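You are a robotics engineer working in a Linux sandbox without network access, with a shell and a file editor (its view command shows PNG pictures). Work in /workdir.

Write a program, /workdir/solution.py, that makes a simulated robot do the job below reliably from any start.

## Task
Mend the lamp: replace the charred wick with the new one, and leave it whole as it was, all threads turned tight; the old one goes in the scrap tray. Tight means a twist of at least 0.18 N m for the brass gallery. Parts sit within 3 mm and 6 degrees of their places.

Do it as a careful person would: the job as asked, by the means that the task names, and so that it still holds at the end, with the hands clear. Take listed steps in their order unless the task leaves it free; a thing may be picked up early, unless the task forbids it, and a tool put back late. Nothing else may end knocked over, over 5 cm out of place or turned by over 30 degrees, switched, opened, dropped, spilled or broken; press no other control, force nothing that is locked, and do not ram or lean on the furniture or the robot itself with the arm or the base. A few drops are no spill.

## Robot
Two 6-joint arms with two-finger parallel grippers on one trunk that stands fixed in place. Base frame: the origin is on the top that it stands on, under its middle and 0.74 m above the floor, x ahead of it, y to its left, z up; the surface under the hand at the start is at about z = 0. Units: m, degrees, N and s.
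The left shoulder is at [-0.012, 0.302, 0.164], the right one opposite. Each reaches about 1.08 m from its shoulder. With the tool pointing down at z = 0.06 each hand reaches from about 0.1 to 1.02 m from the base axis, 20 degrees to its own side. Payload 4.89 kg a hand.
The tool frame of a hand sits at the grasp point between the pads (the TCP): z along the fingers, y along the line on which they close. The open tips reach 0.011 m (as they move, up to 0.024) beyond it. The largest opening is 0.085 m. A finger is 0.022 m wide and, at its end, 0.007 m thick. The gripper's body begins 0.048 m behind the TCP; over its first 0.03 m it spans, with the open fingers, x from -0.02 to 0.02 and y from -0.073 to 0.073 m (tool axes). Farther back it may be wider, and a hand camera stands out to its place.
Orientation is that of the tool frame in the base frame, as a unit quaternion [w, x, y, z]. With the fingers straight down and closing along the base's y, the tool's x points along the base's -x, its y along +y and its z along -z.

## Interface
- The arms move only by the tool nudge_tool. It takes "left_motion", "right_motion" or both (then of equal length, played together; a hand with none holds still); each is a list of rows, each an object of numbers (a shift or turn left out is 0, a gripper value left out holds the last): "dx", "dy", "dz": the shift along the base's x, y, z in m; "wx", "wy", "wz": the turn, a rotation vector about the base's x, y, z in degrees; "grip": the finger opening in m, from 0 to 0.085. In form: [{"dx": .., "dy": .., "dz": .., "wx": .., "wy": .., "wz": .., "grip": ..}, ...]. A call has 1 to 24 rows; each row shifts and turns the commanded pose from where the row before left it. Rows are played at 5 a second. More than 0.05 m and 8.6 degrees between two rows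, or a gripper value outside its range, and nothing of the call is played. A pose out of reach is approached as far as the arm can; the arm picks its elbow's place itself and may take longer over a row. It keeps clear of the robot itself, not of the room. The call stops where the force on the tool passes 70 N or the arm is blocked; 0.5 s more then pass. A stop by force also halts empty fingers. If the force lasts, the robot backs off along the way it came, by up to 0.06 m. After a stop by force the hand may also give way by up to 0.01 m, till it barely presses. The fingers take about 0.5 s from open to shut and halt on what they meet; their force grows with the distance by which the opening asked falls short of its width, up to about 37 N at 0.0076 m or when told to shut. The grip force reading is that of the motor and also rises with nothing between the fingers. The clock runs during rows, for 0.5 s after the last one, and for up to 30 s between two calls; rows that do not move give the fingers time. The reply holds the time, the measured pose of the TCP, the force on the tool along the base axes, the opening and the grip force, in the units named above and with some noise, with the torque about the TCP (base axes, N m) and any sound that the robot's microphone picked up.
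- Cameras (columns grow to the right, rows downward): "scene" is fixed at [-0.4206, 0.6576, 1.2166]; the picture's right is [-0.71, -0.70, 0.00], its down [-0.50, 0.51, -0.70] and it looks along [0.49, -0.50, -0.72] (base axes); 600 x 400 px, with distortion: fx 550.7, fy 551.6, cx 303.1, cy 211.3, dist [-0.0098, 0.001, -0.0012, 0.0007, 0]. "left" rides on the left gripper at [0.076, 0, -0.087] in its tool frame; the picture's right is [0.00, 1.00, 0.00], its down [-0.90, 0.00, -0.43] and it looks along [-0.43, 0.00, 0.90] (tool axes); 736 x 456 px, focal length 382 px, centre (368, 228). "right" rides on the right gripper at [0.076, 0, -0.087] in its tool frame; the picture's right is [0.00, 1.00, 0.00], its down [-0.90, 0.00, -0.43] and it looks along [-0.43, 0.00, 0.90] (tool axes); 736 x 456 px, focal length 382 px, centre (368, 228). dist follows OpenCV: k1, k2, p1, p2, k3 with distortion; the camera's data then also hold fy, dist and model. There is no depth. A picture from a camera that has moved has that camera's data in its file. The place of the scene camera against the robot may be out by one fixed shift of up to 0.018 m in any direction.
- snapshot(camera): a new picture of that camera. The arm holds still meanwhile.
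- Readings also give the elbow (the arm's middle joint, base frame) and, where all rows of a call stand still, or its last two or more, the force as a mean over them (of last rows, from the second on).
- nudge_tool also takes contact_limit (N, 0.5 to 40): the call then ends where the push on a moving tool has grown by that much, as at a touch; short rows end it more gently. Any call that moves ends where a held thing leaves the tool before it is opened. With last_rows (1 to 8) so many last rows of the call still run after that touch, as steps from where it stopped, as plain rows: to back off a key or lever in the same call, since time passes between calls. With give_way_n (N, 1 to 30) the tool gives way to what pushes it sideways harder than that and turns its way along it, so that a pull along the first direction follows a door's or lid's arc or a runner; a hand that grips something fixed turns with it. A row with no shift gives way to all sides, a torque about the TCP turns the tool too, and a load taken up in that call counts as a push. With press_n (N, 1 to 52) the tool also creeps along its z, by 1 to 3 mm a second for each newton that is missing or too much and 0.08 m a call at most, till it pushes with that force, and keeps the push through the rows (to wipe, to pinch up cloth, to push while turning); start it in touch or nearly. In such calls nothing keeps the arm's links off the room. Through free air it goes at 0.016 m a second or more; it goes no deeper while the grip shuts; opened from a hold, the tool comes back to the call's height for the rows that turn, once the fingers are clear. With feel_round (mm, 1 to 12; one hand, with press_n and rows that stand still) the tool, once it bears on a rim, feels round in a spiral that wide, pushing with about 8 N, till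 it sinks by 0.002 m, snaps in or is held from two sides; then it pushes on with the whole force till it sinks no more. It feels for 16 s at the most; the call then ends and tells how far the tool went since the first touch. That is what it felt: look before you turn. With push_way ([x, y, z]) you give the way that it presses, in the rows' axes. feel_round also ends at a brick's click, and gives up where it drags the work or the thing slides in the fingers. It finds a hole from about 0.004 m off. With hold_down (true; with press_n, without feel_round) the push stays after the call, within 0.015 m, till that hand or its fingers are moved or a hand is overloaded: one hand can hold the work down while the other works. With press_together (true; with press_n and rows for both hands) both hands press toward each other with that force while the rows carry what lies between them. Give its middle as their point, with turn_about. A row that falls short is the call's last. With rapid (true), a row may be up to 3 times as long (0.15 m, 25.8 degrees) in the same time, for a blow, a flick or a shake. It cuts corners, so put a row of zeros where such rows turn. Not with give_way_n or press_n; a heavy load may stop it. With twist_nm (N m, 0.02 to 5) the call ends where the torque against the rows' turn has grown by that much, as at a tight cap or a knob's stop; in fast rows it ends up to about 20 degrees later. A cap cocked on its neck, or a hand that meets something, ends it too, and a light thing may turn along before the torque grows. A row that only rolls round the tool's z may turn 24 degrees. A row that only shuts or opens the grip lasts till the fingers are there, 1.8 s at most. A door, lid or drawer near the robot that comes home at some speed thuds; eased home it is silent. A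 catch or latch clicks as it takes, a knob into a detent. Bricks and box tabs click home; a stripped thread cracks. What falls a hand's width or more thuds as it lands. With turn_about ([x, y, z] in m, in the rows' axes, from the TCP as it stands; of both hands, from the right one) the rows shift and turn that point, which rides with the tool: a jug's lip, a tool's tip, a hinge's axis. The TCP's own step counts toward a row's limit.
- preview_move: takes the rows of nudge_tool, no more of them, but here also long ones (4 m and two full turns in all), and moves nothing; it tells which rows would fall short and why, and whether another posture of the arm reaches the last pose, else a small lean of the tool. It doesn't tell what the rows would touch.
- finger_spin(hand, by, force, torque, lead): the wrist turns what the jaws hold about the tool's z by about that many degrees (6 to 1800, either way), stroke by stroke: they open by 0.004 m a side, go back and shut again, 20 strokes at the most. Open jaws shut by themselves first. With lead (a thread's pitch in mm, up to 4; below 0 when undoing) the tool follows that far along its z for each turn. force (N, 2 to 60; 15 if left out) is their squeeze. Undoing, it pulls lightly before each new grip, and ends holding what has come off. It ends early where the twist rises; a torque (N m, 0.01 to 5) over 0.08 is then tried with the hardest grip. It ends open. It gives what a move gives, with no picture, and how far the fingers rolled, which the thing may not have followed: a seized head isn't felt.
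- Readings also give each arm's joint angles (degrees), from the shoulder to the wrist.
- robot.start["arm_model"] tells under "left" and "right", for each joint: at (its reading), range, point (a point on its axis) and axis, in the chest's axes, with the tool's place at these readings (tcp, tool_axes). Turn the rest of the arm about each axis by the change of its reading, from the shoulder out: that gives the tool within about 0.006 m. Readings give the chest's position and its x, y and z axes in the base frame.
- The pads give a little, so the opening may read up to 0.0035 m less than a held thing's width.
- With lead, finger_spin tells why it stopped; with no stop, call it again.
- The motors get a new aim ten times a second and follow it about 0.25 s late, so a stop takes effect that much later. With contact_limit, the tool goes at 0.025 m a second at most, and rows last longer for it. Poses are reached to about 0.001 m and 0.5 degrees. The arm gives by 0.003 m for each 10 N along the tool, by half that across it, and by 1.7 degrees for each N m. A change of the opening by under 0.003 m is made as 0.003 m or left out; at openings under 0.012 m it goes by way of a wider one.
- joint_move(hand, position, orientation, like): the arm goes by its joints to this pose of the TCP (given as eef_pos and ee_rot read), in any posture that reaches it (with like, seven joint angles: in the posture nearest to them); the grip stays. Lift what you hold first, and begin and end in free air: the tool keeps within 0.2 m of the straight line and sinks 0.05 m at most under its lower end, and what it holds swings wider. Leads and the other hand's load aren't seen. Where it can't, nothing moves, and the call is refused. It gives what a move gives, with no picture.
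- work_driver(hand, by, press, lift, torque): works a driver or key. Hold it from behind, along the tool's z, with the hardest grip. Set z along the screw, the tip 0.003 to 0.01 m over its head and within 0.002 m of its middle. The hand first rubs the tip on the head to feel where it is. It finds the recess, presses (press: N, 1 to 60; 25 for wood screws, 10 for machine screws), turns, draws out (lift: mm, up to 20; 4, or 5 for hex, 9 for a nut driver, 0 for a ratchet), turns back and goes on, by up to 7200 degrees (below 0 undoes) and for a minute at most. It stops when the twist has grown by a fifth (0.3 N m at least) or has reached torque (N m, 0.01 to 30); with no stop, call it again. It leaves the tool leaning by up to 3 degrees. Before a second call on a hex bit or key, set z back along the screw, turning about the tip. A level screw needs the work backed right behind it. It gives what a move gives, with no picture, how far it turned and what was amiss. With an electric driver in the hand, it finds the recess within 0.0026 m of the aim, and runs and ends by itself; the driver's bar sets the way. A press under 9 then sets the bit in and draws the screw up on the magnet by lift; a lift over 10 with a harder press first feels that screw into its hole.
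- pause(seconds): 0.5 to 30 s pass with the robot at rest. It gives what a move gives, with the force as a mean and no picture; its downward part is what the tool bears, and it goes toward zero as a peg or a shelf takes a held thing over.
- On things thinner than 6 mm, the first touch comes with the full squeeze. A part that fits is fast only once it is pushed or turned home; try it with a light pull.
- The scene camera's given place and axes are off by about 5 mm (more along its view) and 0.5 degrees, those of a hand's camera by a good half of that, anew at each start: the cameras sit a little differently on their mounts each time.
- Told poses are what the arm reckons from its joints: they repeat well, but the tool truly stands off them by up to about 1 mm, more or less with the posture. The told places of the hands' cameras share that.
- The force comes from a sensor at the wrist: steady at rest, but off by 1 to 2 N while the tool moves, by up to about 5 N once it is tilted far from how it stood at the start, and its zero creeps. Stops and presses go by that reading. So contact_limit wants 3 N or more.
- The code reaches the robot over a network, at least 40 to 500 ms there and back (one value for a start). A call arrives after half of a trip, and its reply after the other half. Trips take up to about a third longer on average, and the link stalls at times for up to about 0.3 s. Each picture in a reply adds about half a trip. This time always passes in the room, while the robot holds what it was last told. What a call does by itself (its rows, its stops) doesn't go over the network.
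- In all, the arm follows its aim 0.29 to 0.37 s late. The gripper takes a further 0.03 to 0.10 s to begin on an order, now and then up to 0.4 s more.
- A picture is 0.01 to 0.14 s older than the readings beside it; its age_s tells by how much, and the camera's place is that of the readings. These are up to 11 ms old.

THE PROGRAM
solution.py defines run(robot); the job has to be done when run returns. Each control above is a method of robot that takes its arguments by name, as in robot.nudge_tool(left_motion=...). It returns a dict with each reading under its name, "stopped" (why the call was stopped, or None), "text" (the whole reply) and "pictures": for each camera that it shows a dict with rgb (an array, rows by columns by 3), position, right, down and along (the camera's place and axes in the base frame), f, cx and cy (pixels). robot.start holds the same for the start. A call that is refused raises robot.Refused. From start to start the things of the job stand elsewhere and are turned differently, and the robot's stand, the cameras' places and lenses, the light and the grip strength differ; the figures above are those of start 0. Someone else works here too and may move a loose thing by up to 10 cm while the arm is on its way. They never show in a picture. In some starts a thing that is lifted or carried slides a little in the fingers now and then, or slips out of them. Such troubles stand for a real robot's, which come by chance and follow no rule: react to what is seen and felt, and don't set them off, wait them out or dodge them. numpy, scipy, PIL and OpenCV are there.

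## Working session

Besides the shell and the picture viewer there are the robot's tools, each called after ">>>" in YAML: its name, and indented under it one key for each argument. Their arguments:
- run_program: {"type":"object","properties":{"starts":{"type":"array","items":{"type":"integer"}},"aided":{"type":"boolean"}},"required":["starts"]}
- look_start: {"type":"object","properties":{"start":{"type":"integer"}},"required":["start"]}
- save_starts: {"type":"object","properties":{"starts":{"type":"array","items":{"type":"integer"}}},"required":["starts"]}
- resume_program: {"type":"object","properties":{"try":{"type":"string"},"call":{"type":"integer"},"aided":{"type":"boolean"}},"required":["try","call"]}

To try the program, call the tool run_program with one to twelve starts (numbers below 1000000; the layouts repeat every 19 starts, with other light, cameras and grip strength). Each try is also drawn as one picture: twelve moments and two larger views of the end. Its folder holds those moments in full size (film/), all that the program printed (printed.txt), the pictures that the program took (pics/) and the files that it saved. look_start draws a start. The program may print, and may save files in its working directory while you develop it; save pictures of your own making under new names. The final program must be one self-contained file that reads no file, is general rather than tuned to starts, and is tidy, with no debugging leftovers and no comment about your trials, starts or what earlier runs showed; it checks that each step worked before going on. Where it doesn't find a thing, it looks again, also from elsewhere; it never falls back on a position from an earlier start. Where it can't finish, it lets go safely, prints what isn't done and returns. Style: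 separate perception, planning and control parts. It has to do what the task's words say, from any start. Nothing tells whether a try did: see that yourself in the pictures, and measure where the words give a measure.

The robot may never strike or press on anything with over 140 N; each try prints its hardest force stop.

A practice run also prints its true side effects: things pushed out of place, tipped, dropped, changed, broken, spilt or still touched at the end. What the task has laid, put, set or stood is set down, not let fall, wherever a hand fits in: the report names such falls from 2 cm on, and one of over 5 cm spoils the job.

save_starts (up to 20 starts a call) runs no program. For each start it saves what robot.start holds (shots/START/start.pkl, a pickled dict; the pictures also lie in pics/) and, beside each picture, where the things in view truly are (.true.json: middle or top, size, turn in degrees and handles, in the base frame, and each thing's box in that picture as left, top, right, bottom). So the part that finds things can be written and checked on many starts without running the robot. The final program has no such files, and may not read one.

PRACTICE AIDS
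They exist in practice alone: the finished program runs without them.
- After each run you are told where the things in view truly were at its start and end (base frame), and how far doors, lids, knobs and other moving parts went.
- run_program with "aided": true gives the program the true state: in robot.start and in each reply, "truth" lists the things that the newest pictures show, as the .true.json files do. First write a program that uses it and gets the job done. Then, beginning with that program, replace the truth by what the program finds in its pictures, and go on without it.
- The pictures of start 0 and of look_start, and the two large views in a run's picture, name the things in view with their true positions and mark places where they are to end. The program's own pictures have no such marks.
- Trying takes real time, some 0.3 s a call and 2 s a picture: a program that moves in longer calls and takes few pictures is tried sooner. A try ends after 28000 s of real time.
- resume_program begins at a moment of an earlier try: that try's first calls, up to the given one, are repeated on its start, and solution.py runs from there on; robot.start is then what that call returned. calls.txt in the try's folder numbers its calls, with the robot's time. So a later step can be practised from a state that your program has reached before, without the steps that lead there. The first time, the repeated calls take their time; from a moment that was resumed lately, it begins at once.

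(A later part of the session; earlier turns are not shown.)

```bash
cd /workdir; ls runs | tail -20; cut -c1-210 runs/018_start58/printed.txt | head -230
```

```text
017_start49
017_start50
017_start51
017_start52
017_start53
017_start54
017_start56
018_start58
019_start57
019_start59
019_start60
019_start61
019_start62
019_start63
019_start64
019_start65
019_start66
019_start67
019_start68
019_start69
>> survey
   #1 t=3 n=13 d=[ -82.4  -129.      0.7   -90.11] -> [ 359.7 -299.9  420.7] F [1.1, -0.2, 0.2] Tz 0.0 op 0.0851 0.0  
   #10 t=24 n=24 d=[-29.7  99.9  -0.7 180. ] -> [ 331.  -200.2  420.1] F [0.8, 0.0, 1.0] Tz -0.02 op 0.0851 0.1  
   #12 t=27 n=8 d=[-111.    220.2    -0.1     0.16] -> [219.1  20.4 420.3] F [0.3, 0.3, -0.2] Tz -0.01 op 0.0851 0.0  
>> calibrate
   #15 t=33 n=10 d=[-70.51 -22.82 -60.3   29.56] -> [148.8  -2.3 360.2] F [0.5, -0.5, -0.2] Tz 0.02 op 0.0851 0.0  
  lamp [152.49  -1.15  -0.21] change 4.1
   #17 t=36 n=9 d=[ 3.69  1.15 -0.2  59.75] -> [152.9  -2.  360.2] F [0.2, 0.3, 0.3] Tz 0.0 op 0.0851 0.1  
   #19 t=39 n=9 d=[ -0.41   0.85 -70.2  -60.2 ] -> [152.3  -0.7 290.1] F [0.4, -0.3, 0.0] Tz 0.02 op 0.0851 0.0  
   #21 t=41 n=9 d=[  0.19  -0.45  69.9  -59.89] -> [151.8  -1.4 359.1] F [0.4, 0.0, 0.1] Tz -0.02 op 0.0851 0.0  
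   #23 t=44 n=9 d=[  0.69   0.25 -69.1  -60.09] -> [152.8  -1.4 290.8] F [1.1, 0.3, -0.5] Tz 0.0 op 0.0851 0.1  
   #25 t=47 n=9 d=[ -0.31   0.25  69.2  -59.86] -> [152.4  -1.3 359.4] F [0.9, -0.2, 0.4] Tz -0.02 op 0.0851 0.1  
   #27 t=49 n=8 d=[  0.09   0.15 -69.4  -50.25] -> [152.9  -1.1 290.1] F [0.3, -0.9, 0.9] Tz 0.01 op 0.0851 0.0  
   #29 t=55 n=24 d=[ -0.24  -0.03  -0.06 187.38] -> [152.6  -1.4 290. ] F [0.4, 0.2, -0.5] Tz 0.0 op 0.0851 0.1  
   #30 t=59 n=18 d=[ -0.17  -0.02  -0.04 132.73] -> [152.5  -1.3 290. ] F [0.4, -0.5, 0.3] Tz 0.01 op 0.0851 0.0  
>> take shade
   #32 t=63 n=1 d=[0 0 0 0] 0.085-> [152.5  -1.3 290. ] F [0.2, -0.6, 0.3] Tz 0.01 op 0.0851 0.0  
   #33 t=68 n=17 d=[ -3.41   1.48  -5.   -89.34] -> [149.4  -0.5 285.3] F [0.8, -0.2, -0.2] Tz 0.0 op 0.0851 0.0  
  lamp [149.11   0.33  -0.19] change 0.2
   #35 t=69 n=1 d=[0 0 0 0] 0.076-> [149.4  -0.5 285.3] F [0.7, -0.2, -0.2] Tz 0.0 op 0.0759 0.1  
   #36 t=70 n=4 d=[ -0.29   0.83 -52.3   -0.05] -> [148.8   1.  233.6] F [0.4, 0.5, 0.1] Tz 0.01 op 0.0759 0.0  
   #37 t=72 n=2 d=[ 0.31 -0.67 -0.6   0.  ] -> [148.6  -0.3 232.7] F [0.8, 0.5, 0.1] Tz 0.02 op 0.0759 0.0  
   #38 t=73 n=2 d=[0.51 0.63 0.3  0.  ] -> [150.    0.5 232.5] F [0.5, 0.0, -0.3] Tz 0.01 op 0.0759 0.0  
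   #39 t=74 n=2 d=[-0.89 -0.17  0.5   0.  ] -> [148.9   1.  233.5] F [0.7, 0.8, 0.0] Tz 0.0 op 0.0759 0.0  
   #40 t=75 n=2 d=[ 0.21 -0.67 -0.5   0.  ] -> [148.8  -0.2 233.6] F [0.5, 0.5, 0.2] Tz -0.01 op 0.0759 0.0  
   #41 t=77 n=5 d=[  0.   0. -25.   0.] {'contact_limit': 5.0}-> [148.5  -0.3 207.6] F [0.8, -0.2, 0.2] Tz 0.01 op 0.0759 0.0  
   #42 t=78 n=1 d=[0 0 0 0] 0.046-> [148.5  -0.2 208. ] F [1.3, 1.9, -0.3] Tz 0.02 op 0.0559 40.4  
   #43 t=83 n=24 d=[  0.     0.   119.11   0.  ] {'contact_limit': 6.3}-> [148.7  -0.7 328. ] F [0.6, 0.1, -2.5] Tz 0.0 op 0.0559 40.4  
   #44 t=84 n=3 d=[ 0.    0.   14.89  0.  ] {'contact_limit': 6.3}-> [148.7  -0.5 342.7] F [0.4, -0.4, -2.3] Tz 0.0 op 0.0559 40.6  
   #45 t=86 n=3 d=[ 0.  0. 16.  0.] -> [148.8  -0.9 358.4] F [0.7, 0.1, -3.2] Tz 0.0 op 0.0559 40.8  
>> park shade
   #46 preview every row is in reach
  chose [429.86 -30.08  93.  ] roll -2 lean 0 rest [0.42 0.5  0.5 ]
   #47 t=92 n=21 d=[ 280.96  -29.24 -145.4   -89.9 ] -> [429.6 -30.  213. ] F [0.5, -0.1, -2.2] Tz 0.0 op 0.0559 40.8  
   #48 t=93 n=5 d=[  0.24  -0.09 -90.    -0.27] -> [430.4 -30.  122.8] F [1.4, -0.7, -1.9] Tz 0.02 op 0.0559 40.7  
  held [ 0.04  0.56 93.88] [-0.   -0.08] q 0.71
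   #50 t=95 n=2 d=[  0.6   -0.09 -20.92   0.2 ] -> [431.2 -30.  102.3] F [0.4, 0.0, -1.9] Tz 0.01 op 0.0559 41.0  
   #51 t=97 n=9 d=[  0.   0. -16.   0.] {'contact_limit': 3.0}-> [431.5 -30.1  93.2] F [1.3, -0.1, -1.7] Tz 0.0 op 0.0559 40.5 stopped in row 8 (right hand): the force on the tool changed by as much as was aske
   #52 t=98 n=1 d=[0 0 0 0] 0.0699-> [431.4 -30.1  93.2] F [0.8, -0.3, 0.6] Tz 0.01 op 0.0704 0.1  
   #53 t=100 n=6 d=[ 0.23  0.06 60.    0.  ] -> [430.9 -30.2 153.1] F [1.1, 0.6, -0.1] Tz -0.01 op 0.0704 0.0  
  loose shade [430.98 -29.98  -0.28] change 0.3
>> take chimney
   #55 t=101 n=1 d=[0 0 0 0] 0.085-> [430.9 -30.2 152.9] F [1.1, 0.7, -0.1] Tz -0.01 op 0.0851 0.0  
   #56 t=106 n=19 d=[-281.79   30.53  132.1    90.06] -> [149.7   0.4 284.9] F [0.6, -0.3, 0.6] Tz 0.01 op 0.0851 0.1  
  lamp [149.23   0.3   -0.22] change 0.1
   #58 t=107 n=1 d=[0 0 0 0] 0.058499999999999996-> [149.7   0.5 284.8] F [0.7, -0.3, 0.4] Tz 0.02 op 0.0584 0.0  
   #59 t=108 n=2 d=[-0.47 -0.2  -9.8  -0.06] -> [148.5   0.7 275.5] F [0.5, 0.4, 0.8] Tz 0.01 op 0.0584 0.1  
   #60 t=110 n=2 d=[ 0.73 -0.4  -0.5   0.  ] -> [149.4  -0.4 275.3] F [0.1, -0.3, 0.5] Tz 0.01 op 0.0584 0.0  
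   #61 t=111 n=2 d=[-0.17  0.7  -0.3   0.  ] -> [149.8   0.7 274.5] F [0.1, -0.3, 0.3] Tz 0.03 op 0.0584 0.0  
   #62 t=112 n=2 d=[-0.57 -0.4   0.5   0.  ] -> [148.6  -0.1 275.2] F [0.3, -0.8, 0.5] Tz 0.01 op 0.0584 0.1  
   #63 t=113 n=2 d=[ 0.63  0.4  -0.2   0.  ] -> [148.8   0.8 275.1] F [0.2, -0.5, 0.2] Tz 0.01 op 0.0584 0.1  
   #64 t=116 n=11 d=[  0.   0. -50.   0.] {'contact_limit': 5.0}-> [149.5   0.8 225.2] F [0.2, -0.3, -0.3] Tz 0.02 op 0.0584 0.0  
   #65 t=117 n=1 d=[0 0 0 0] 0.028499999999999998-> [149.4   0.8 225.5] F [-0.2, 0.0, 0.4] Tz 0.01 op 0.0384 41.3  
   #66 t=120 n=9 d=[ 0.   0.  42.2  0. ] {'contact_limit': 4.7}-> [149.2   0.3 267. ] F [0.8, -0.5, -1.1] Tz 0.0 op 0.0384 40.9  
   #67 t=121 n=3 d=[ 0.  0. 16.  0.] -> [149.1   0.4 283.5] F [0.7, -0.4, -1.4] Tz 0.0 op 0.0384 41.0  
>> park chimney
   #68 preview every row is in reach
  chose [ 445.33 -209.91  115.5 ] roll 4 lean 0 rest [0.42 0.5  0.5 ]
   #69 t=126 n=20 d=[ 295.72 -210.45  -48.   -104.9 ] -> [ 445.1 -210.3  236. ] F [0.2, -0.1, -0.7] Tz 0.01 op 0.0384 41.0  
   #70 t=128 n=5 d=[  0.11   0.36 -90.5   -0.06] -> [ 444.8 -209.9  145.2] F [0.7, -0.2, -0.8] Tz 0.01 op 0.0384 41.1  
  held [  0.73   0.17 115.55] [-0.04 -0.03] q 0.61
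   #72 t=130 n=2 d=[  0.43   0.6  -21.65   0.05] -> [ 445. -209.  124.] F [0.6, 0.4, -0.6] Tz 0.01 op 0.0384 41.3  
   #73 t=132 n=9 d=[  0.   0. -16.   0.] {'contact_limit': 3.0}-> [ 445.4 -208.9  115.3] F [1.0, -0.1, 0.4] Tz 0.0 op 0.0384 40.8 stopped in row 8 (right hand): the force on the tool changed by as much as was a
   #74 t=133 n=1 d=[0 0 0 0] 0.052399999999999995-> [ 445.4 -208.9  115.2] F [1.0, 0.0, 0.2] Tz 0.0 op 0.0529 0.1  
   #75 t=135 n=7 d=[-0.22 -0.15 60.    0.  ] -> [ 445.1 -208.7  175.3] F [0.8, 0.2, -0.1] Tz -0.01 op 0.0529 0.0  
  loose chimney [ 444.6  -208.69   -0.18] change 0.5
>> take thimble
   #77 t=136 n=1 d=[0 0 0 0] 0.085-> [ 445.1 -208.7  175.2] F [0.7, 0.3, -0.1] Tz -0.01 op 0.0851 0.1  
   #78 t=141 n=19 d=[-295.87  209.     44.3   104.89] -> [148.6  -0.2 219.3] F [1.2, -0.2, 0.2] Tz 0.0 op 0.0851 0.0  
  lamp [149.38   0.51  -0.06] change 0.3
   #80 t=142 n=1 d=[0 0 0 0] 0.038-> [148.7  -0.2 219.3] F [1.2, 0.0, 0.1] Tz 0.0 op 0.038 0.0  
   #81 t=144 n=3 d=[  0.68   0.71 -41.1    0.09] -> [150.2   0.7 179.3] F [0.9, -0.1, 0.9] Tz -0.01 op 0.038 0.0  
   #82 t=145 n=2 d=[-0.82 -0.19 -1.1   0.  ] -> [149.2   0.8 177.2] F [0.7, 0.4, 0.7] Tz 0.02 op 0.038 0.0  
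   #83 t=146 n=2 d=[ 0.18 -0.29  1.    0.  ] -> [149.1   1.1 178.4] F [0.8, 0.5, 0.5] Tz 0.01 op 0.038 0.1  
   #84 t=147 n=2 d=[ 0.28 -0.59 -0.2   0.  ] -> [150.   -0.4 178.2] F [0.2, 0.2, 0.0] Tz 0.01 op 0.038 0.0  
   #85 t=148 n=2 d=[-0.62  0.91  0.    0.  ] -> [149.    0.7 178.3] F [0.1, 0.7, 0.3] Tz 0.01 op 0.038 0.0  
   #86 t=150 n=4 d=[  0.    0.  -18.7   0. ] {'contact_limit': 5.0}-> [149.2   1.  159.7] F [0.3, -0.1, -0.3] Tz 0.01 op 0.038 0.0  
   #87 t=151 n=1 d=[0 0 0 0] 0.0-> [149.    0.7 159.6] F [0.4, 0.6, 0.0] Tz 0.01 op 0.0177 43.9  
   #88 t=152 n=4 d=[ 0.  0. 16.  0.] {'contact_limit': 3.7}-> [148.9   0.7 175.3] F [0.2, -1.3, -0.1] Tz 0.0 op 0.0177 44.1  
   #89 t=154 n=3 d=[ 0.  0. 16.  0.] -> [148.9   0.8 191.4] F [0.5, 0.5, 0.0] Tz -0.01 op 0.0177 43.7  
>> park thimble
   #90 preview every row is in reach
  chose [ 385.34 -360.09   41.6 ] roll -2 lean 0 rest [0.42 0.5  0.5 ]
   #91 t=160 n=24 d=[ 235.8  -360.72  -29.8  -135.1 ] -> [ 384.9 -360.4  161.5] F [0.9, 0.0, 0.7] Tz 0.01 op 0.0177 43.3  
   #92 t=162 n=5 d=[  0.28   0.35 -89.9   -0.07] -> [ 384.9 -359.5   71.9] F [0.6, -0.4, 0.5] Tz 0.01 op 0.0177 43.6  
  held [ 0.38  0.44 42.65] [ 0.09 -0.35] q 0.77
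   #94 t=163 n=2 d=[  0.63   0.14 -21.25  -0.07] -> [ 386.  -359.8   50.5] F [0.3, -0.2, 1.2] Tz 0.02 op 0.0177 44.0  
   #95 t=165 n=9 d=[  0.   0. -16.   0.] {'contact_limit': 3.0}-> [ 386.  -359.7   41.6] F [0.7, 0.1, 1.3] Tz 0.02 op 0.0177 43.6 stopped in row 7 (right hand): the force on the tool changed by as much as was a
   #96 t=166 n=1 d=[0 0 0 0] 0.0317-> [ 386.  -359.8   41.5] F [0.5, 0.3, 0.5] Tz 0.02 op 0.032 0.0  
   #97 t=168 n=7 d=[ 0.18  0.46 60.    0.  ] -> [ 386.  -358.8  102. ] F [0.5, -0.5, -0.2] Tz 0.0 op 0.0324 0.2  
  loose thimble [ 384.67 -359.59    0.  ] change 1.0
>> take gallery
   #99 t=170 n=1 d=[0 0 0 0] 0.085-> [ 386.1 -358.8  101.9] F [0.3, -0.7, 0.0] Tz 0.0 op 0.0851 0.0  
   #100 t=175 n=24 d=[-236.72  359.31   80.1   135.23] -> [149.3   0.8 181.9] F [0.5, -0.1, 0.7] Tz 0.0 op 0.0851 0.2  
  lamp [149.52   0.43   0.  ] change 0.2
   #102 t=181 n=24 d=[   0.19   -0.33   -8.8  -186.92] -> [149.3   0.4 171.8] F [1.3, 0.4, 0.5] Tz 0.01 op 0.0851 0.1  
   #103 t=182 n=4 d=[  0.02  -0.04  -1.1  -23.37] -> [149.2   0.4 170.8] F [-0.1, 0.0, 0.0] Tz 0.01 op 0.0851 0.0  
   #104 t=184 n=1 d=[0 0 0 0] 0.074-> [149.2   0.4 170.8] F [-0.1, 0.0, 0.1] Tz 0.01 op 0.0743 0.0  
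   #105 t=185 n=2 d=[  0.32   0.03 -13.     0.22] -> [149.4   0.4 158.1] F [0.6, -0.6, 0.7] Tz 0.03 op 0.0743 0.2  
   #106 t=187 n=8 d=[  0.    0.  -35.8   0. ] {'contact_limit': 5.0}-> [149.4   1.  122.1] F [0.8, 0.3, 0.4] Tz 0.01 op 0.0743 0.0  
   #107 t=188 n=1 d=[0 0 0 0] 0.044-> [149.2   0.2 122.6] F [-0.1, -2.8, 2.6] Tz -0.02 op 0.0536 36.8  
   #108 t=193 n=20 d=[ 0.  0.  0. 50.] {'press_n': 22.0}-> [148.2   0.2 121.5] F [-9.6, -8.4, 23.0] Tz -0.08 op 0.0536 37.0  
   #109 t=197 n=17 d=[  0.     0.     0.   249.93] {'press_n': 5.0}-> [150.1   0.5 123. ] F [0.2, 0.4, 2.9] Tz -0.04 op 0.0536 37.3  
   #110 t=198 n=1 d=[0 0 0 0] 0.06760000000000001-> [150.    0.3 120.7] F [0.9, 0.2, 0.1] Tz 0.01 op 0.0676 0.1  
   #111 t=199 n=2 d=[-0.48  0.13  2.96  0.  ] -> [149.3   0.7 124.6] F [1.2, 0.1, 0.1] Tz 0.0 op 0.0676 0.0  
   #112 t=205 n=24 d=[   0.14   -0.17   -0.59 -189.3 ] -> [149.3   0.7 124.1] F [0.4, 0.2, 0.8] Tz 0.0 op 0.0676 0.0  
   #113 t=208 n=15 d=[   0.08   -0.1    -0.35 -110.43] -> [149.3   0.8 124.7] F [0.6, 0.3, 0.2] Tz 0.0 op 0.0676 0.1  
   #114 t=210 n=2 d=[ 0.22 -0.37 -1.04  0.  ] -> [149.2   0.1 123.7] F [0.2, 0.1, 0.4] Tz 0.0 op 0.0676 0.0  
   #115 t=211 n=2 d=[ 0.32  0.33 -0.04  0.  ] -> [149.1   0.1 123.7] F [0.2, 0.4, 0.4] Tz 0.01 op 0.0676 0.2  
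   #116 t=212 n=2 d=[ 0.42  0.33 -0.04  0.  ] -> [150.3   0.7 123.7] F [0.1, 0.1, 0.3] Tz 0.01 op 0.0676 0.1  
   #117 t=213 n=2 d=[-0.78 -0.27 -0.04  0.  ] -> [149.4   1.  123.8] F [0.4, 0.5, 0.1] Tz 0.01 op 0.0676 0.2  
   #118 t=214 n=1 d=[0 0 0 0] 0.044-> [148.5   0.5 123.7] F [-1.6, -0.8, 0.7] Tz 0.01 op 0.0541 41.2  
   #119 t=219 n=20 d=[  0.     0.     0.   299.87] {'press_n': 5.0}-> [149.8  -0.  125.5] F [3.1, -1.8, 5.8] Tz -0.04 op 0.0541 41.3  
   #120 t=220 n=1 d=[0 0 0 0] 0.06810000000000001-> [149.8  -0.1 125.5] F [1.2, 0.4, 0.1] Tz 0.01 op 0.0681 0.1  
   #121 t=221 n=2 d=[-0.28  0.53 -0.17  0.  ] -> [149.2   1.2 123.4] F [0.5, 0.3, 0.0] Tz 0.01 op 0.0681 0.1  
   #122 t=227 n=24 d=[   0.2    -0.48    1.22 -189.53] -> [149.    1.2 125.8] F [0.9, 0.2, -0.5] Tz 0.01 op 0.0681 0.0  
   #123 t=230 n=15 d=[   0.12   -0.28    0.71 -110.56] -> [149.2   1.1 127.1] F [0.8, -0.3, 0.3] Tz 0.0 op 0.0681 0.0  
   #124 t=232 n=2 d=[ 0.32 -0.67 -1.77  0.  ] -> [149.    0.1 126. ] F [0.6, -0.7, 0.3] Tz 0.01 op 0.0681 0.1  
   #125 t=233 n=2 d=[ 0.52  0.33 -0.67  0.  ] -> [150.2   1.  125.2] F [0.5, -0.3, 0.7] Tz 0.01 op 0.0681 0.1  
   #126 t=234 n=2 d=[-0.68 -0.57  0.13  0.  ] -> [148.9   0.1 125.1] F [0.7, 0.1, 0.3] Tz 0.0 op 0.0681 0.0  
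   #127 t=235 n=2 d=[0.62 0.33 0.23 0.  ] -> [149.7   0.  125.2] F [0.4, 0.0, 0.1] Tz 0.01 op 0.0681 0.0  
   #128 t=236 n=1 d=[0 0 0 0] 0.044-> [148.9  -0.  125.2] F [-2.4, -0.5, -0.2] Tz 0.01 op 0.0536 37.8  
   #129 t=241 n=20 d=[  0.    0.    0.  300.2] {'press_n': 5.0}-> [149.7  -0.3 126.9] F [-1.8, -5.9, 6.4] Tz -0.04 op 0.0536 37.7  
   #130 t=242 n=1 d=[0 0 0 0] 0.06760000000000001-> [149.7  -0.4 126.9] F [-0.1, -1.0, -0.3] Tz 0.0 op 0.0676 0.1  
   #131 t=244 n=2 d=[-0.18  0.83  0.1   0.  ] -> [149.1   0.8 125.6] F [0.7, -0.5, 0.1] Tz 0.01 op 0.0676 0.1  
   #132 t=249 n=24 d=[   0.26   -0.23    0.88 -189.53] -> [149.4   0.6 125.1] F [1.3, -0.7, 1.6] Tz 0.01 op 0.0676 0.1  
   #133 t=253 n=15 d=[   0.15   -0.14    0.51 -110.56] -> [149.2   0.6 125.8] F [0.2, -0.5, 0.4] Tz 0.0 op 0.0676 0.1  
   #134 t=254 n=2 d=[ 0.32 -0.17  1.2   0.  ] -> [149.2   0.5 126.5] F [0.4, -0.8, 0.1] Tz 0.0 op 0.0676 0.0  
   #135 t=255 n=2 d=[ 0.32 -0.07  0.5   0.  ] -> [150.3   0.4 126.6] F [0.6, -0.6, 0.2] Tz 0.0 op 0.0676 0.0  
   #136 t=256 n=2 d=[-0.78  0.03  0.4   0.  ] -> [149.3   0.6 127.5] F [0.8, -0.7, 0.6] Tz -0.01 op 0.0676 0.1  
   #137 t=257 n=2 d=[ 0.22 -0.17 -0.5   0.  ] -> [149.4   0.6 126.5] F [0.5, -0.4, 0.3] Tz 0.0 op 0.0676 0.1  
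   #138 t=258 n=1 d=[0 0 0 0] 0.044-> [149.    0.5 126.8] F [-1.9, -1.4, 1.8] Tz 0.0 op 0.0536 39.5  
   #139 t=263 n=20 d=[  0.     0.     0.   300.12] {'press_n': 5.0}-> [150.3   0.2 128.1] F [2.0, -3.3, 3.0] Tz -0.01 op 0.0536 39.6  
   #140 t=266 n=9 d=[ 0.   0.  42.7  0. ] {'contact_limit': 4.6}-> [149.2   0.7 169.2] F [0.5, 0.4, -0.6] Tz 0.0 op 0.0536 39.5  
   #141 t=267 n=3 d=[ 0.  0. 16.  0.] -> [149.1   0.8 184.7] F [0.1, -0.4, -0.8] Tz -0.01 op 0.0536 40.2  
>> park gallery
   #142 preview every row is in reach
  chose [310.06  44.97  36.8 ] roll 103 lean 0 rest [0.42 0.5  0.5 ]
   #143 t=271 n=14 d=[160.96  44.17 -27.9  -59.66] -> [310.2  44.8 157. ] F [0.6, -0.3, 0.2] Tz 0.01 op 0.0536 39.6  
   #144 t=273 n=5 d=[ -0.14   0.17 -90.2   -0.45] -> [310.6  44.7  66.9] F [0.4, 0.2, -0.3] Tz 0.0 op 0.0536 40.0  
  held [-2.25 -0.13 37.19] [ 0.06 -0.16] q 0.85
   #146 t=274 n=2 d=[ -0.03  -0.16 -21.71   0.13] -> [310.2  44.6  45.4] F [0.5, 0.1, -0.8] Tz 0.01 op 0.0536 39.4  
   #147 t=276 n=9 d=[  0.   0. -16.   0.] {'contact_limit': 3.0}-> [310.2  44.4  36.5] F [0.7, 0.3, 1.1] Tz 0.02 op 0.0536 39.6 stopped in row 7 (right hand): the force on the tool changed by as much as was ask
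   #148 t=278 n=1 d=[0 0 0 0] 0.06760000000000001-> [310.2  44.4  36.5] F [0.6, 0.4, 0.7] Tz 0.02 op 0.0676 0.0  
   #149 t=279 n=6 d=[-0.06 -0.23 60.    0.  ] -> [310.3  44.8  96.9] F [0.1, 0.3, 0.8] Tz 0.0 op 0.0676 0.0  
  loose gallery [308.74  45.68   0.19] change 0.4
>> take charred wick
   #151 t=281 n=1 d=[0 0 0 0] 0.085-> [310.3  44.6  96.8] F [0.1, 0.2, 0.7] Tz 0.0 op 0.0851 0.1  
   #152 t=284 n=11 d=[-160.78  -44.17   93.2   -30.06] -> [149.6   0.3 189.8] F [1.5, 0.0, 0.5] Tz 0.0 op 0.0851 0.0  
  lamp [148.76  -0.74  -0.02] change 1.4
   #154 t=286 n=1 d=[0 0 0 0] 0.044-> [149.7   0.3 189.8] F [1.6, 0.1, 0.5] Tz 0.0 op 0.0439 0.1  
   #155 t=287 n=3 d=[ -0.94  -1.04 -38.8    0.08] -> [148.6  -0.9 151.2] F [0.8, -0.7, 0.0] Tz 0.02 op 0.0439 0.0  
   #156 t=288 n=2 d=[ 0.16  0.16 -0.2   0.24] -> [148.6  -0.9 151.2] F [0.6, -0.1, 0.7] Tz 0.01 op 0.0439 0.1  
   #157 t=290 n=2 d=[ 0.16  0.16 -0.2  -0.33] -> [149.4   0.  150.9] F [0.8, -0.2, 0.4] Tz 0.0 op 0.0439 0.1  
   #158 t=291 n=2 d=[-0.64 -0.74  0.1   0.24] -> [148.2  -1.  151. ] F [0.6, 0.1, 0.3] Tz 0.0 op 0.0439 0.1  
   #159 t=292 n=2 d=[0.56 0.26 0.   0.  ] -> [149.2  -1.1 150.8] F [0.1, -0.2, 0.8] Tz 0.01 op 0.0439 0.0  
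   #160 t=294 n=5 d=[  0.   0. -21.   0.] {'contact_limit': 5.0}-> [149.2  -0.6 129.8] F [0.4, 0.1, 0.7] Tz 0.02 op 0.0439 0.1  
   #161 t=295 n=1 d=[0 0 0 0] 0.014-> [149.2  -0.6 129.7] F [0.4, -0.5, 0.8] Tz 0.03 op 0.0239 39.1  
   #162 t=297 n=10 d=[ 0.  0. 49.  0.] {'contact_limit': 3.6}-> [149.   -1.  178.6] F [0.6, 0.0, 0.3] Tz 0.0 op 0.0239 39.1  
   #163 t=299 n=3 d=[ 0.  0. 16.  0.] -> [149.   -0.9 194.6] F [0.4, 0.0, -0.8] Tz -0.01 op 0.0239 38.2  
>> scrap charred wick
   #164 t=302 n=16 d=[ 116.   -189.1    75.4   -37.73] -> [ 264.7 -189.4  270.3] F [0.4, -0.2, -0.2] Tz 0.01 op 0.0239 38.2  
  held [-0.28 -0.16 45.9 ] [-0.07 -0.29] q 0.79
   #166 preview every row is in reach
  chose [ 265.03 -184.49   49.9 ] roll -69 lean 0 rest [0.42 0.5  0.5 ]
   #167 t=309 n=24 d=[   0.66    5.45 -100.4  -127.38] -> [ 264.8 -184.8  170.2] F [1.0, 0.0, 0.0] Tz 0.0 op 0.0239 38.9  
   #168 t=311 n=5 d=[  0.31   0.45 -90.3    0.18] -> [ 265.9 -184.5   79.5] F [0.7, 0.9, 0.0] Tz 0.0 op 0.0239 38.7  
  held [ 0.03 -0.6  46.5 ] [-0.23  0.14] q 0.80
   #170 t=312 n=2 d=[ -0.44  -0.43 -20.99   0.18] -> [ 265.2 -184.6   58.1] F [0.5, 0.1, 0.3] Tz 0.01 op 0.0239 38.1  
   #171 t=314 n=9 d=[  0.   0. -16.   0.] {'contact_limit': 3.0}-> [ 265.  -184.9   48.6] F [0.5, -0.2, 1.0] Tz 0.02 op 0.0239 38.6 stopped in row 8 (right hand): the force on the tool changed by as much as was
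   #172 t=315 n=1 d=[0 0 0 0] 0.0379-> [ 265.  -184.9   48.5] F [0.6, -0.1, 0.3] Tz 0.02 op 0.038 0.0  
   #173 t=317 n=7 d=[-0.27 -0.02 60.    0.  ] -> [ 264.9 -184.8  109. ] F [0.3, -0.2, -0.6] Tz -0.01 op 0.038 0.0  
  loose charred wick [ 264.69 -184.45    3.88] change 0.9
>> take new wick
   #175 preview every row is in reach
  chose [268.8  142.49  45.  ] roll -72 lean 0 rest [0.42 0.5  0.5 ]
   #176 t=320 n=1 d=[0 0 0 0] 0.044-> [ 265.  -184.8  108.9] F [0.2, -0.2, -0.8] Tz -0.01 op 0.0439 0.1  
   #177 t=323 n=14 d=[  3.8  327.29  86.1   29.77] -> [268.5 142.8 194.6] F [0.5, -0.4, 0.4] Tz 0.01 op 0.0439 0.0  
  loose new wick [267.49 144.73   0.01] change 2.6
   #179 t=325 n=5 d=[ -1.01   1.93 -89.59   0.06] -> [267.7 144.2 104.9] F [0.2, 0.5, -0.3] Tz 0.02 op 0.0439 0.1  
  loose new wick [267.65 144.73   0.  ] change 0.2
   #181 t=326 n=1 d=[0 0 0 0] 0.044-> [267.6 144.2 105. ] F [0.0, 0.2, -0.4] Tz 0.03 op 0.0439 0.0  
   #182 t=327 n=3 d=[  0.05   0.53 -39.     0.06] -> [268.  145.5  66.3] F [1.0, 0.2, 0.4] Tz 0.02 op 0.0439 0.2  
   #183 t=328 n=2 d=[-0.35 -0.77 -0.3   0.  ] -> [267.8 144.2  66.2] F [0.3, 0.0, 1.0] Tz 0.02 op 0.0439 0.2  
   #184 t=330 n=2 d=[-0.15  0.53 -0.2   0.  ] -> [267.8 144.2  66.2] F [0.5, 0.0, 1.2] Tz 0.01 op 0.0439 0.0  
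   #185 t=331 n=2 d=[-0.15  0.53 -0.2   0.  ] -> [267.1 145.5  65.1] F [0.8, 0.0, 0.5] Tz 0.02 op 0.0439 0.1  
   #186 t=332 n=2 d=[ 0.55 -0.77  0.9   0.  ] -> [268.1 145.1  66.3] F [0.4, -0.5, 0.0] Tz 0.01 op 0.0439 0.0  
   #187 t=334 n=5 d=[  0.   0. -21.   0.] {'contact_limit': 5.0}-> [267.6 144.5  45.5] F [0.2, 0.2, 0.9] Tz 0.01 op 0.0439 0.0  
   #188 t=335 n=1 d=[0 0 0 0] 0.014-> [267.6 144.4  45.5] F [0.2, 0.2, 1.2] Tz 0.01 op 0.0239 38.0  
   #189 t=337 n=7 d=[ 0.  0. 30.  0.] -> [267.8 144.3  75.8] F [0.4, 0.2, 0.2] Tz -0.01 op 0.0239 38.5  
   #190 t=338 n=5 d=[-0.15  0.43 89.2   0.06] -> [267.8 144.7 164.9] F [0.9, 0.2, -0.3] Tz 0.01 op 0.0239 38.7  
>> fit new wick
   #191 t=344 n=24 d=[-119.04 -145.44   30.1   134.53] -> [148.9  -0.7 195. ] F [0.1, 0.2, -0.1] Tz 0.02 op 0.0239 38.9  
  held [-0.83 -0.21 45.83] [0.69 0.03] q 0.80
  lamp [148.78  -0.78  -0.08] change 0.1
   #193 t=346 n=2 d=[ -0.15  -0.42 -15.16  -0.  ] -> [149.3  -0.6 180.1] F [1.2, 0.5, 0.3] Tz 0.02 op 0.0239 38.4  
   #194 t=347 n=2 d=[-0.35 -0.56 -0.26  0.  ] -> [148.8  -1.8 179.9] F [0.8, 0.4, -0.1] Tz 0.02 op 0.0239 39.2  
   #195 t=348 n=2 d=[ 0.15  0.64 -0.06  0.  ] -> [149.3  -0.6 178.8] F [0.3, 0.4, 0.2] Tz 0.01 op 0.0239 38.7  
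   #196 t=349 n=2 d=[-0.35 -0.56  1.04  0.  ] -> [148.9  -1.6 179.9] F [0.3, -0.4, 0.1] Tz 0.0 op 0.0239 39.0  
   #197 t=350 n=2 d=[ 0.05  0.44 -0.06  0.  ] -> [148.8  -1.6 179.9] F [0.4, -0.2, 0.2] Tz 0.01 op 0.0239 38.7  
   #198 t=354 n=18 d=[  0.     0.   -53.06   0.  ] {'contact_limit': 3.5}-> [149.1  -1.1 130.5] F [-0.1, -0.6, -0.2] Tz 0.03 op 0.0239 39.0 stopped in row 18 (right hand): the force on the tool changed by as mu
   #199 t=356 n=1 d=[0 0 0 0] 0.0379-> [149.1  -1.1 130.4] F [-0.3, -0.5, -0.6] Tz 0.03 op 0.0375 0.1  
   #200 t=358 n=7 d=[ 0.  0. 60.  0.] -> [148.8  -1.4 190.9] F [0.6, -0.6, -0.3] Tz -0.01 op 0.0375 0.0  
   #201 t=359 n=1 d=[0 0 0 0] 0.085-> [148.8  -1.4 190.9] F [0.7, -0.4, -0.4] Tz 0.0 op 0.0849 0.0  
  lamp [148.74  -0.71  -0.09] change 0.1
seated new wick [-0.35  0.25  0.21] 1.2209135610709205 0.755656108597285
>> take gallery
   #203 preview every row is in reach
  chose [308.74  45.68  37.19] roll 118 lean 0 rest [0.42 0.5  0.5 ]
   #204 t=361 n=1 d=[0 0 0 0] 0.074-> [148.8  -1.5 190.9] F [0.6, -0.3, -0.7] Tz 0.0 op 0.0747 0.0  
   #205 t=364 n=11 d=[159.94  47.18  -3.71  45.41] -> [308.8  45.9 186.9] F [0.5, -0.3, 0.1] Tz 0.02 op 0.0747 0.1  
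  loose gallery [308.67  45.76   0.15] change 0.1
   #207 t=366 n=5 d=[ -0.13  -0.14 -89.75  -0.07] -> [308.3  45.6  97.2] F [0.7, -0.5, -0.2] Tz 0.02 op 0.0747 0.0  
  loose gallery [308.75  45.86   0.42] change 0.3
   #209 t=367 n=1 d=[0 0 0 0] 0.074-> [308.3  45.6  97.3] F [0.6, -0.4, -0.1] Tz 0.02 op 0.0747 0.1  
   #210 t=368 n=2 d=[  0.45   0.26 -24.31  -0.07] -> [308.5  45.9  73.2] F [0.2, 0.5, -0.1] Tz 0.0 op 0.0747 0.0  
   #211 t=369 n=2 d=[ 0.25 -0.04 -0.21  0.  ] -> [309.4  46.8  73.3] F [0.8, 0.2, -0.1] Tz 0.03 op 0.0747 0.1  
   #212 t=370 n=2 d=[-0.65 -0.94 -0.31  0.  ] -> [309.   45.5  72.3] F [1.0, 0.2, 0.2] Tz 0.02 op 0.0747 0.0  
   #213 t=371 n=2 d=[-0.25  0.36  0.69  0.  ] -> [308.1  45.6  73.1] F [1.4, 0.8, -0.1] Tz 0.0 op 0.0747 0.0  
   #214 t=373 n=2 d=[ 0.65  0.26 -0.11  0.  ] -> [309.2  45.5  73.1] F [0.7, 1.0, -0.3] Tz 0.01 op 0.0747 0.2  
   #215 t=375 n=8 d=[  0.    0.  -35.8   0. ] {'contact_limit': 5.0}-> [309.3  46.3  37.1] F [0.5, -0.5, 0.0] Tz 0.03 op 0.0747 0.1  
   #216 t=376 n=1 d=[0 0 0 0] 0.044-> [309.2  46.2  37.3] F [0.3, -0.8, -0.2] Tz 0.03 op 0.0536 40.2  
   #217 t=378 n=7 d=[ 0.  0. 30.  0.] -> [309.   46.   66.8] F [0.1, -0.3, -0.7] Tz -0.01 op 0.0536 40.5  
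   #218 t=380 n=5 d=[-0.25 -0.14 90.39 -0.07] -> [308.5  45.7 158.1] F [1.4, -0.2, -1.4] Tz -0.01 op 0.0536 41.0  
>> fit gallery
   #219 t=383 n=12 d=[-159.76  -46.41   28.9   -45.24] -> [149.   -0.3 186.4] F [0.4, 0.4, -1.5] Tz 0.02 op 0.0536 40.8  
  held [-0.57 -0.22 37.49] [ 0.18 -0.06] q 0.87
  lamp [148.96  -0.52   0.08] change 0.3
   #221 t=384 n=2 d=[ -0.05  -0.74 -14.91  -0.  ] -> [148.9  -1.  171.7] F [0.6, -0.5, -0.7] Tz 0.03 op 0.0536 41.1  
   #222 t=388 n=16 d=[  0.     0.   -47.21   0.  ] {'contact_limit': 3.5}-> [148.9  -1.4 128.4] F [0.6, -1.4, 0.2] Tz 0.03 op 0.0536 40.6 stopped in row 16 (right hand): the force on the tool changed by as much
```

View /workdir/start0/pics/000_scene.png

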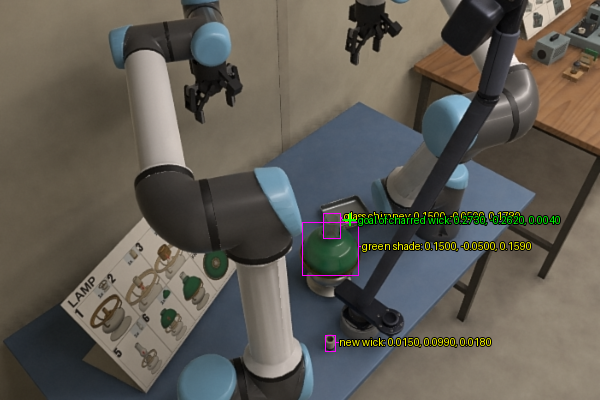

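```bash
cd /workdir; cat dev_core.py devlib.py t2.py t3.py
```

```text
import sys,glob,time,os
from devlib import *
exec(''.join(open(f).read() for f in sorted(glob.glob('/workdir/src/[a-d]_*.py'))))
np.set_printoptions(suppress=True,precision=2,linewidth=200)
PARTS={'shade':SHADE,'chimney':CHIMNEY,'thimble':THIMBLE,'gallery':GALLERY,'charred wick':OLD_WICK,'new wick':NEW_WICK}
def rtool(r,s='right'):
    q=r[s+'_ee_rot']; return Tool(np.array(r[s+'_eef_pos']),Rotation.from_quat(list(q[1:])+[q[0]]).as_matrix())
def dtool(d,s='right'): return rtool(d['read'],s)
def mkview(path,s='right',mount=np.zeros(6),tc=None):
    p,d=load(path); return View(p,mount,tc).behind(finger_screens(dtool(d,s),d['read'][s+'_opening'])),d
def tr(d,name):
    t=[t for t in d['truth'] if t['name']==name and 'centre' in t]
    return np.array([t[0]['centre'][0],t[0]['centre'][1],t[0]['foot_top_z'][0]]) if t else None
def shots(run):
    """call number -> (side, picture, reply)"""
    start,log=pickle.load(open(run+'/log.pkl','rb'))[:2]
    files=[f for f in sorted(glob.glob(run+'/pics/*.png'),key=lambda f:int(os.path.basename(f).split('_')[0])) if '/000_' not in f]
    snaps=[]; last=start
    for i,(n,kw,r) in enumerate(log):
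        if 'right_eef_pos' in r: last=r
        if n=='snapshot': snaps.append((i+1,kw,{**last,**r}))
    out={}
    for f,(i,kw,r) in zip(files[-len(snaps):],snaps):
        s=kw['camera']; p=dict(r['pictures'][s]); p['rgb']=cv2.imread(f)[:,:,::-1].copy(); out[i]=(s,p,r)
    return out
def draw(view,shape,pose,zoom=4,pad=12,box=None):
    pts,n=view.outline(shape,pose,2.0)
    px=view.project(pose.foot+pts@tipped(pose.axis).T)
    im=np.ascontiguousarray(view.rgb[:,:,::-1]).copy(); im[view.open==0,0]+=40
    im=cv2.resize(im,None,fx=zoom,fy=zoom,interpolation=cv2.INTER_CUBIC)
    im=(255*(im/255.)**0.75).astype(np.uint8)
    for q in (px+0.5)*zoom-0.5: cv2.circle(im,(int(round(q[0])),int(round(q[1]))),1,(0,0,255),-1)
    lo=np.maximum(((px.min(0)-pad)*zoom).astype(int),0); hi=((px.max(0)+pad)*zoom).astype(int)
    if box: lo,hi=np.array(box[:2])*zoom,np.array(box[2:])*zoom
    return im[lo[1]:hi[1],lo[0]:hi[0]]
import numpy as np, cv2, json, pickle
def proj(cam,P):
    P=np.atleast_2d(P)-np.array(cam['position'])
    x=P@np.array(cam['right']); y=P@np.array(cam['down']); z=P@np.array(cam['along'])
    x=x/z;y=y/z
    if 'dist' in cam:
        k1,k2,p1,p2,k3=cam['dist']; r2=x*x+y*y; s=1+k1*r2+k2*r2*r2+k3*r2**3
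        x,y=x*s+2*p1*x*y+p2*(r2+2*x*x), y*s+p1*(r2+2*y*y)+2*p2*x*y
    return np.c_[cam['cx']+cam['f']*x, cam['cy']+cam.get('fy',cam['f'])*y]
def start(i): return pickle.load(open(f'/workdir/shots/{i}/start.pkl','rb'))
def truth(i): return json.load(open(f'/workdir/shots/{i}/pics/000_scene.true.json'))['things']
def load(p):
    d=pickle.load(open(p,'rb')); return d['pic'],d
def side_rect(cam,c,rr=0.09,z0=-0.01,z1=0.26,s=4000):
    d=np.array(c[:2])-cam['position'][:2]; d/=np.linalg.norm(d); u=np.array([d[1],-d[0],0])
    U,Z=np.meshgrid(np.arange(-rr,rr,1/s),np.arange(z1,z0,-1/s))
    P=np.array([c[0],c[1],0])+U[...,None]*u+Z[...,None]*np.array([0,0,1])
    px=proj(cam,P.reshape(-1,3)).reshape(*U.shape,2).astype(np.float32)
    im=cv2.remap(np.ascontiguousarray(cam['rgb'][:,:,::-1]),px[...,0]-.5,px[...,1]-.5,cv2.INTER_CUBIC)
    im=(255*(im/255.)**0.7).astype(np.uint8)
    ov=im.copy()
    for z in np.arange(np.ceil(z0*100),z1*100):
        y=int((z1-z/100)*s); cv2.line(ov,(0,y),(im.shape[1],y),(0,255,255),1); cv2.putText(im,str(int(z*10)),(0,y),0,0.45,(0,255,255)); cv2.putText(ov,str(int(z*10)),(0,y),0,0.45,(0,255,255))
    for r in np.arange(-np.floor(rr*100),rr*100):
        x=int((r/100+rr)*s); cv2.line(ov,(x,0),(x,im.shape[0]),(0,255,255),1); cv2.putText(im,str(int(r*10)),(x,12),0,0.4,(0,255,255)); cv2.putText(ov,str(int(r*10)),(x,12),0,0.4,(0,255,255))
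    return cv2.addWeighted(im,0.8,ov,0.2,0)
def circ(c,r,z,n=90):
    a=np.linspace(0,2*np.pi,n,endpoint=False); return np.c_[c[0]+r*np.cos(a),c[1]+r*np.sin(a),np.full(n,z)]
def overlay(cam,c,circles,zoom=4,half=None,gamma=0.75):
    im=cv2.resize(np.ascontiguousarray(cam['rgb'][:,:,::-1]),None,fx=zoom,fy=zoom,interpolation=cv2.INTER_CUBIC)
    im=(255*(im/255.)**gamma).astype(np.uint8)
    allp=[]
    cols=[(0,0,255),(0,255,255),(255,0,255),(255,255,0),(0,255,0),(255,128,0)]
    for i,(r,z) in enumerate(circles):
        p=proj(cam,circ(c,r,z,48))*zoom; allp.append(p)
        for q in p: cv2.circle(im,(int(q[0]),int(q[1])),1,cols[i%6],-1)
    p=np.vstack(allp); m=(p.max(0)+p.min(0))/2; h=half*zoom if half else (p.max(0)-p.min(0)).max()/2+40
    h=int(h); im=cv2.copyMakeBorder(im,h,h,h,h,0)
    return im[int(m[1]):int(m[1])+2*h,int(m[0]):int(m[0])+2*h]
def sheet(run,names,out='viz/a.png',cols=2,scale=1.0,crop=None):
    ims=[]
    for n in names:
        im=np.ascontiguousarray(load(f'{run}/{n}.pkl')[0]['rgb'][:,:,::-1])
        if crop: im=im[crop[1]:crop[3],crop[0]:crop[2]]
        im=cv2.resize(im,None,fx=scale,fy=scale,interpolation=cv2.INTER_CUBIC if scale>1 else cv2.INTER_AREA)
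        cv2.putText(im,n,(5,20),0,0.6,(0,255,255),1); ims.append(im)
    tile(ims,out,cols)
def tile(ims,out='viz/a.png',cols=2):
    H=max(i.shape[0] for i in ims); W=max(i.shape[1] for i in ims)
    ims=[cv2.copyMakeBorder(i,0,H-i.shape[0],0,W-i.shape[1],0) for i in ims]
    while len(ims)%cols: ims.append(ims[0]*0)
    cv2.imwrite(out,np.vstack([np.hstack(ims[i:i+cols]) for i in range(0,len(ims),cols)]))
def top_rect(cam,z=0,x0=-0.25,x1=0.8,y0=-0.85,y1=0.85,s=300):
    Y,X=np.meshgrid(np.arange(y1,y0,-1/s),np.arange(x1,x0,-1/s))
    P=np.stack([X,Y,X*0+z],-1)
    px=proj(cam,P.reshape(-1,3)).reshape(*X.shape,2).astype(np.float32)
    im=cv2.remap(np.ascontiguousarray(cam['rgb'][:,:,::-1]),px[...,0]-.5,px[...,1]-.5,cv2.INTER_LINEAR)
    ov=im.copy()
    for x in np.arange(np.ceil(x0*10),x1*10):
        r=int((x1-x/10)*s); cv2.line(ov,(0,r),(im.shape[1],r),(0,255,255),1); cv2.putText(ov,'%d'%x,(0,r),0,0.4,(0,255,255)); cv2.putText(im,'%d'%x,(0,r),0,0.4,(0,255,255))
    for y in np.arange(np.ceil(y0*10),y1*10):
        c=int((y1-y/10)*s); cv2.line(ov,(c,0),(c,im.shape[0]),(0,255,255),1); cv2.putText(ov,'%d'%y,(c,10),0,0.4,(0,255,255)); cv2.putText(im,'%d'%y,(c,10),0,0.4,(0,255,255))
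    return cv2.addWeighted(im,0.75,ov,0.25,0)
# offline: survey shares, in_lamp present/absent, in_fingers vs truth
from dev_core import *
import re
NAMES={'green shade':SHADE,'glass chimney':CHIMNEY,'perforated thimble':THIMBLE,'brass gallery':GALLERY,'charred wick':OLD_WICK,'new wick':NEW_WICK}
def mount_of(run):
    m=re.findall(r'mount \[(.*?)\]',open(run+'/printed.txt').read())[-1]; return np.array([float(x) for x in m.split()])*([1e-3]*3+[1]*3)
if __name__=='__main__':
  for run in sorted(glob.glob('runs/019_*')):
    S=shots(run); tcs={}; whole=lamp_with(OLD_WICK,GALLERY,THIMBLE,CHIMNEY,SHADE); out=[]; views=[]
    for i in sorted(S)[:6]:
        s,p,r=S[i]; t=rtool(r,s); v=View(p,table_colour=tcs.get(s)).behind(finger_screens(t,r[s+'_opening'])); tcs[s]=v.table_colour; views.append(v)
        out+=[candidates(v,whole,[standing(pl)],0.07,STANDING_SLACK,1)[0] for pl in sightings(v,SHADE)]
    lamp=max(out,key=lambda f:f[1])[0]
    print(run[-7:],'lamp',lamp.foot[:2]*1000,'true',[round(q,2) for p,q in out if np.linalg.norm(p.foot-lamp.foot)<0.015],'false',[round(q,2) for p,q in out if np.linalg.norm(p.foot-lamp.foot)>=0.015])
    w=[]
    for v in views:
        v=v.behind([whole.hull(lamp)])
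        for pl in sightings(v,NEW_WICK):
            f=recognise(v,NEW_WICK,[standing(pl)],0.02)
            if f: w.append('%s %.2f'%((f[0].foot[:2]*1000).round(),f[1]))
    print('    wick',w)
from t2 import *
from collections import defaultdict
res=defaultdict(list); held=defaultdict(list)
for run in sys.argv[1:]:
    S=shots(run); m=mount_of(run); start,log=pickle.load(open(run+'/log.pkl','rb')); tc=View(S[2][1]).table_colour
    T={}; done=defaultdict(int)
    for i,(n,kw,r) in enumerate(log,1):
        for t in r.get('truth') or []:
            if 'centre' in t: T[t['name']]=t
        if i not in S or i<31 or S[i][0]!='right': continue
        s,p,r=S[i]; t=rtool(r); v=View(p,m,tc); op=r['right_opening']
        font=np.array(T['oil lamp font']['centre']); 
        if r['right_grip_force']>10:
            name=min((k for k in NAMES if k in T),key=lambda k:abs(NAMES[k].width-op)*30+np.linalg.norm(T[k]['centre']-t.position)); part=NAMES[name]
            if done[name,'h']>2: continue
            done[name,'h']+=1
            c=t.to_tool(standing(T[name]['centre']))
            if T[name]['tilt']>3 or tilt_of(-t.rotation[:,2])>3: continue
            true=c.foot+[0,0,part.shape.height/2]
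            for dz in (0,-0.005):
              a,q=in_fingers(v.behind(pad_screens(t,op)),t,part.shape,Pose(np.array([true[0],0,true[2]+dz]),-UP))
              held[name,dz].append(np.r_[(a.foot-true)*1000,np.degrees(a.axis[:2]),q])
        elif np.linalg.norm((font-t.position)[:2])<0.02:
            stack=[NAMES[k] for k in ('charred wick','new wick','brass gallery','perforated thimble','glass chimney','green shade') if (k not in T and k!='new wick' and i<150) or (k in T and np.linalg.norm((T[k]['centre']-font)[:2])<0.01)]
            if done[tuple(stack)]>1: continue
            done[tuple(stack)]+=1
            v=v.behind(finger_screens(t,op))
            lamp,q=candidates(v,lamp_with(*stack),[standing(level(font))],0.006,STANDING_SLACK,2)[0]
            order=[OLD_WICK,GALLERY,THIMBLE,CHIMNEY,SHADE]
            for part,tag in ((stack[-1],'present'),(order[min(len(stack),4)],'absent')):
                if tag=='absent' and len(stack)==5: continue
                a,q=in_lamp(v,part,lamp); res[part.name,tag].append(np.r_[(a.foot-level(lamp.foot,part.seat))*1000,tilt_of(a.axis),q])
for k in sorted(res): a=np.array(res[k]); print(k,len(a),'min',a.min(0),'max',a.max(0))
for k in sorted(held): a=np.array(held[k]); print(k,len(a),'min',a.min(0),'max',a.max(0))
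```

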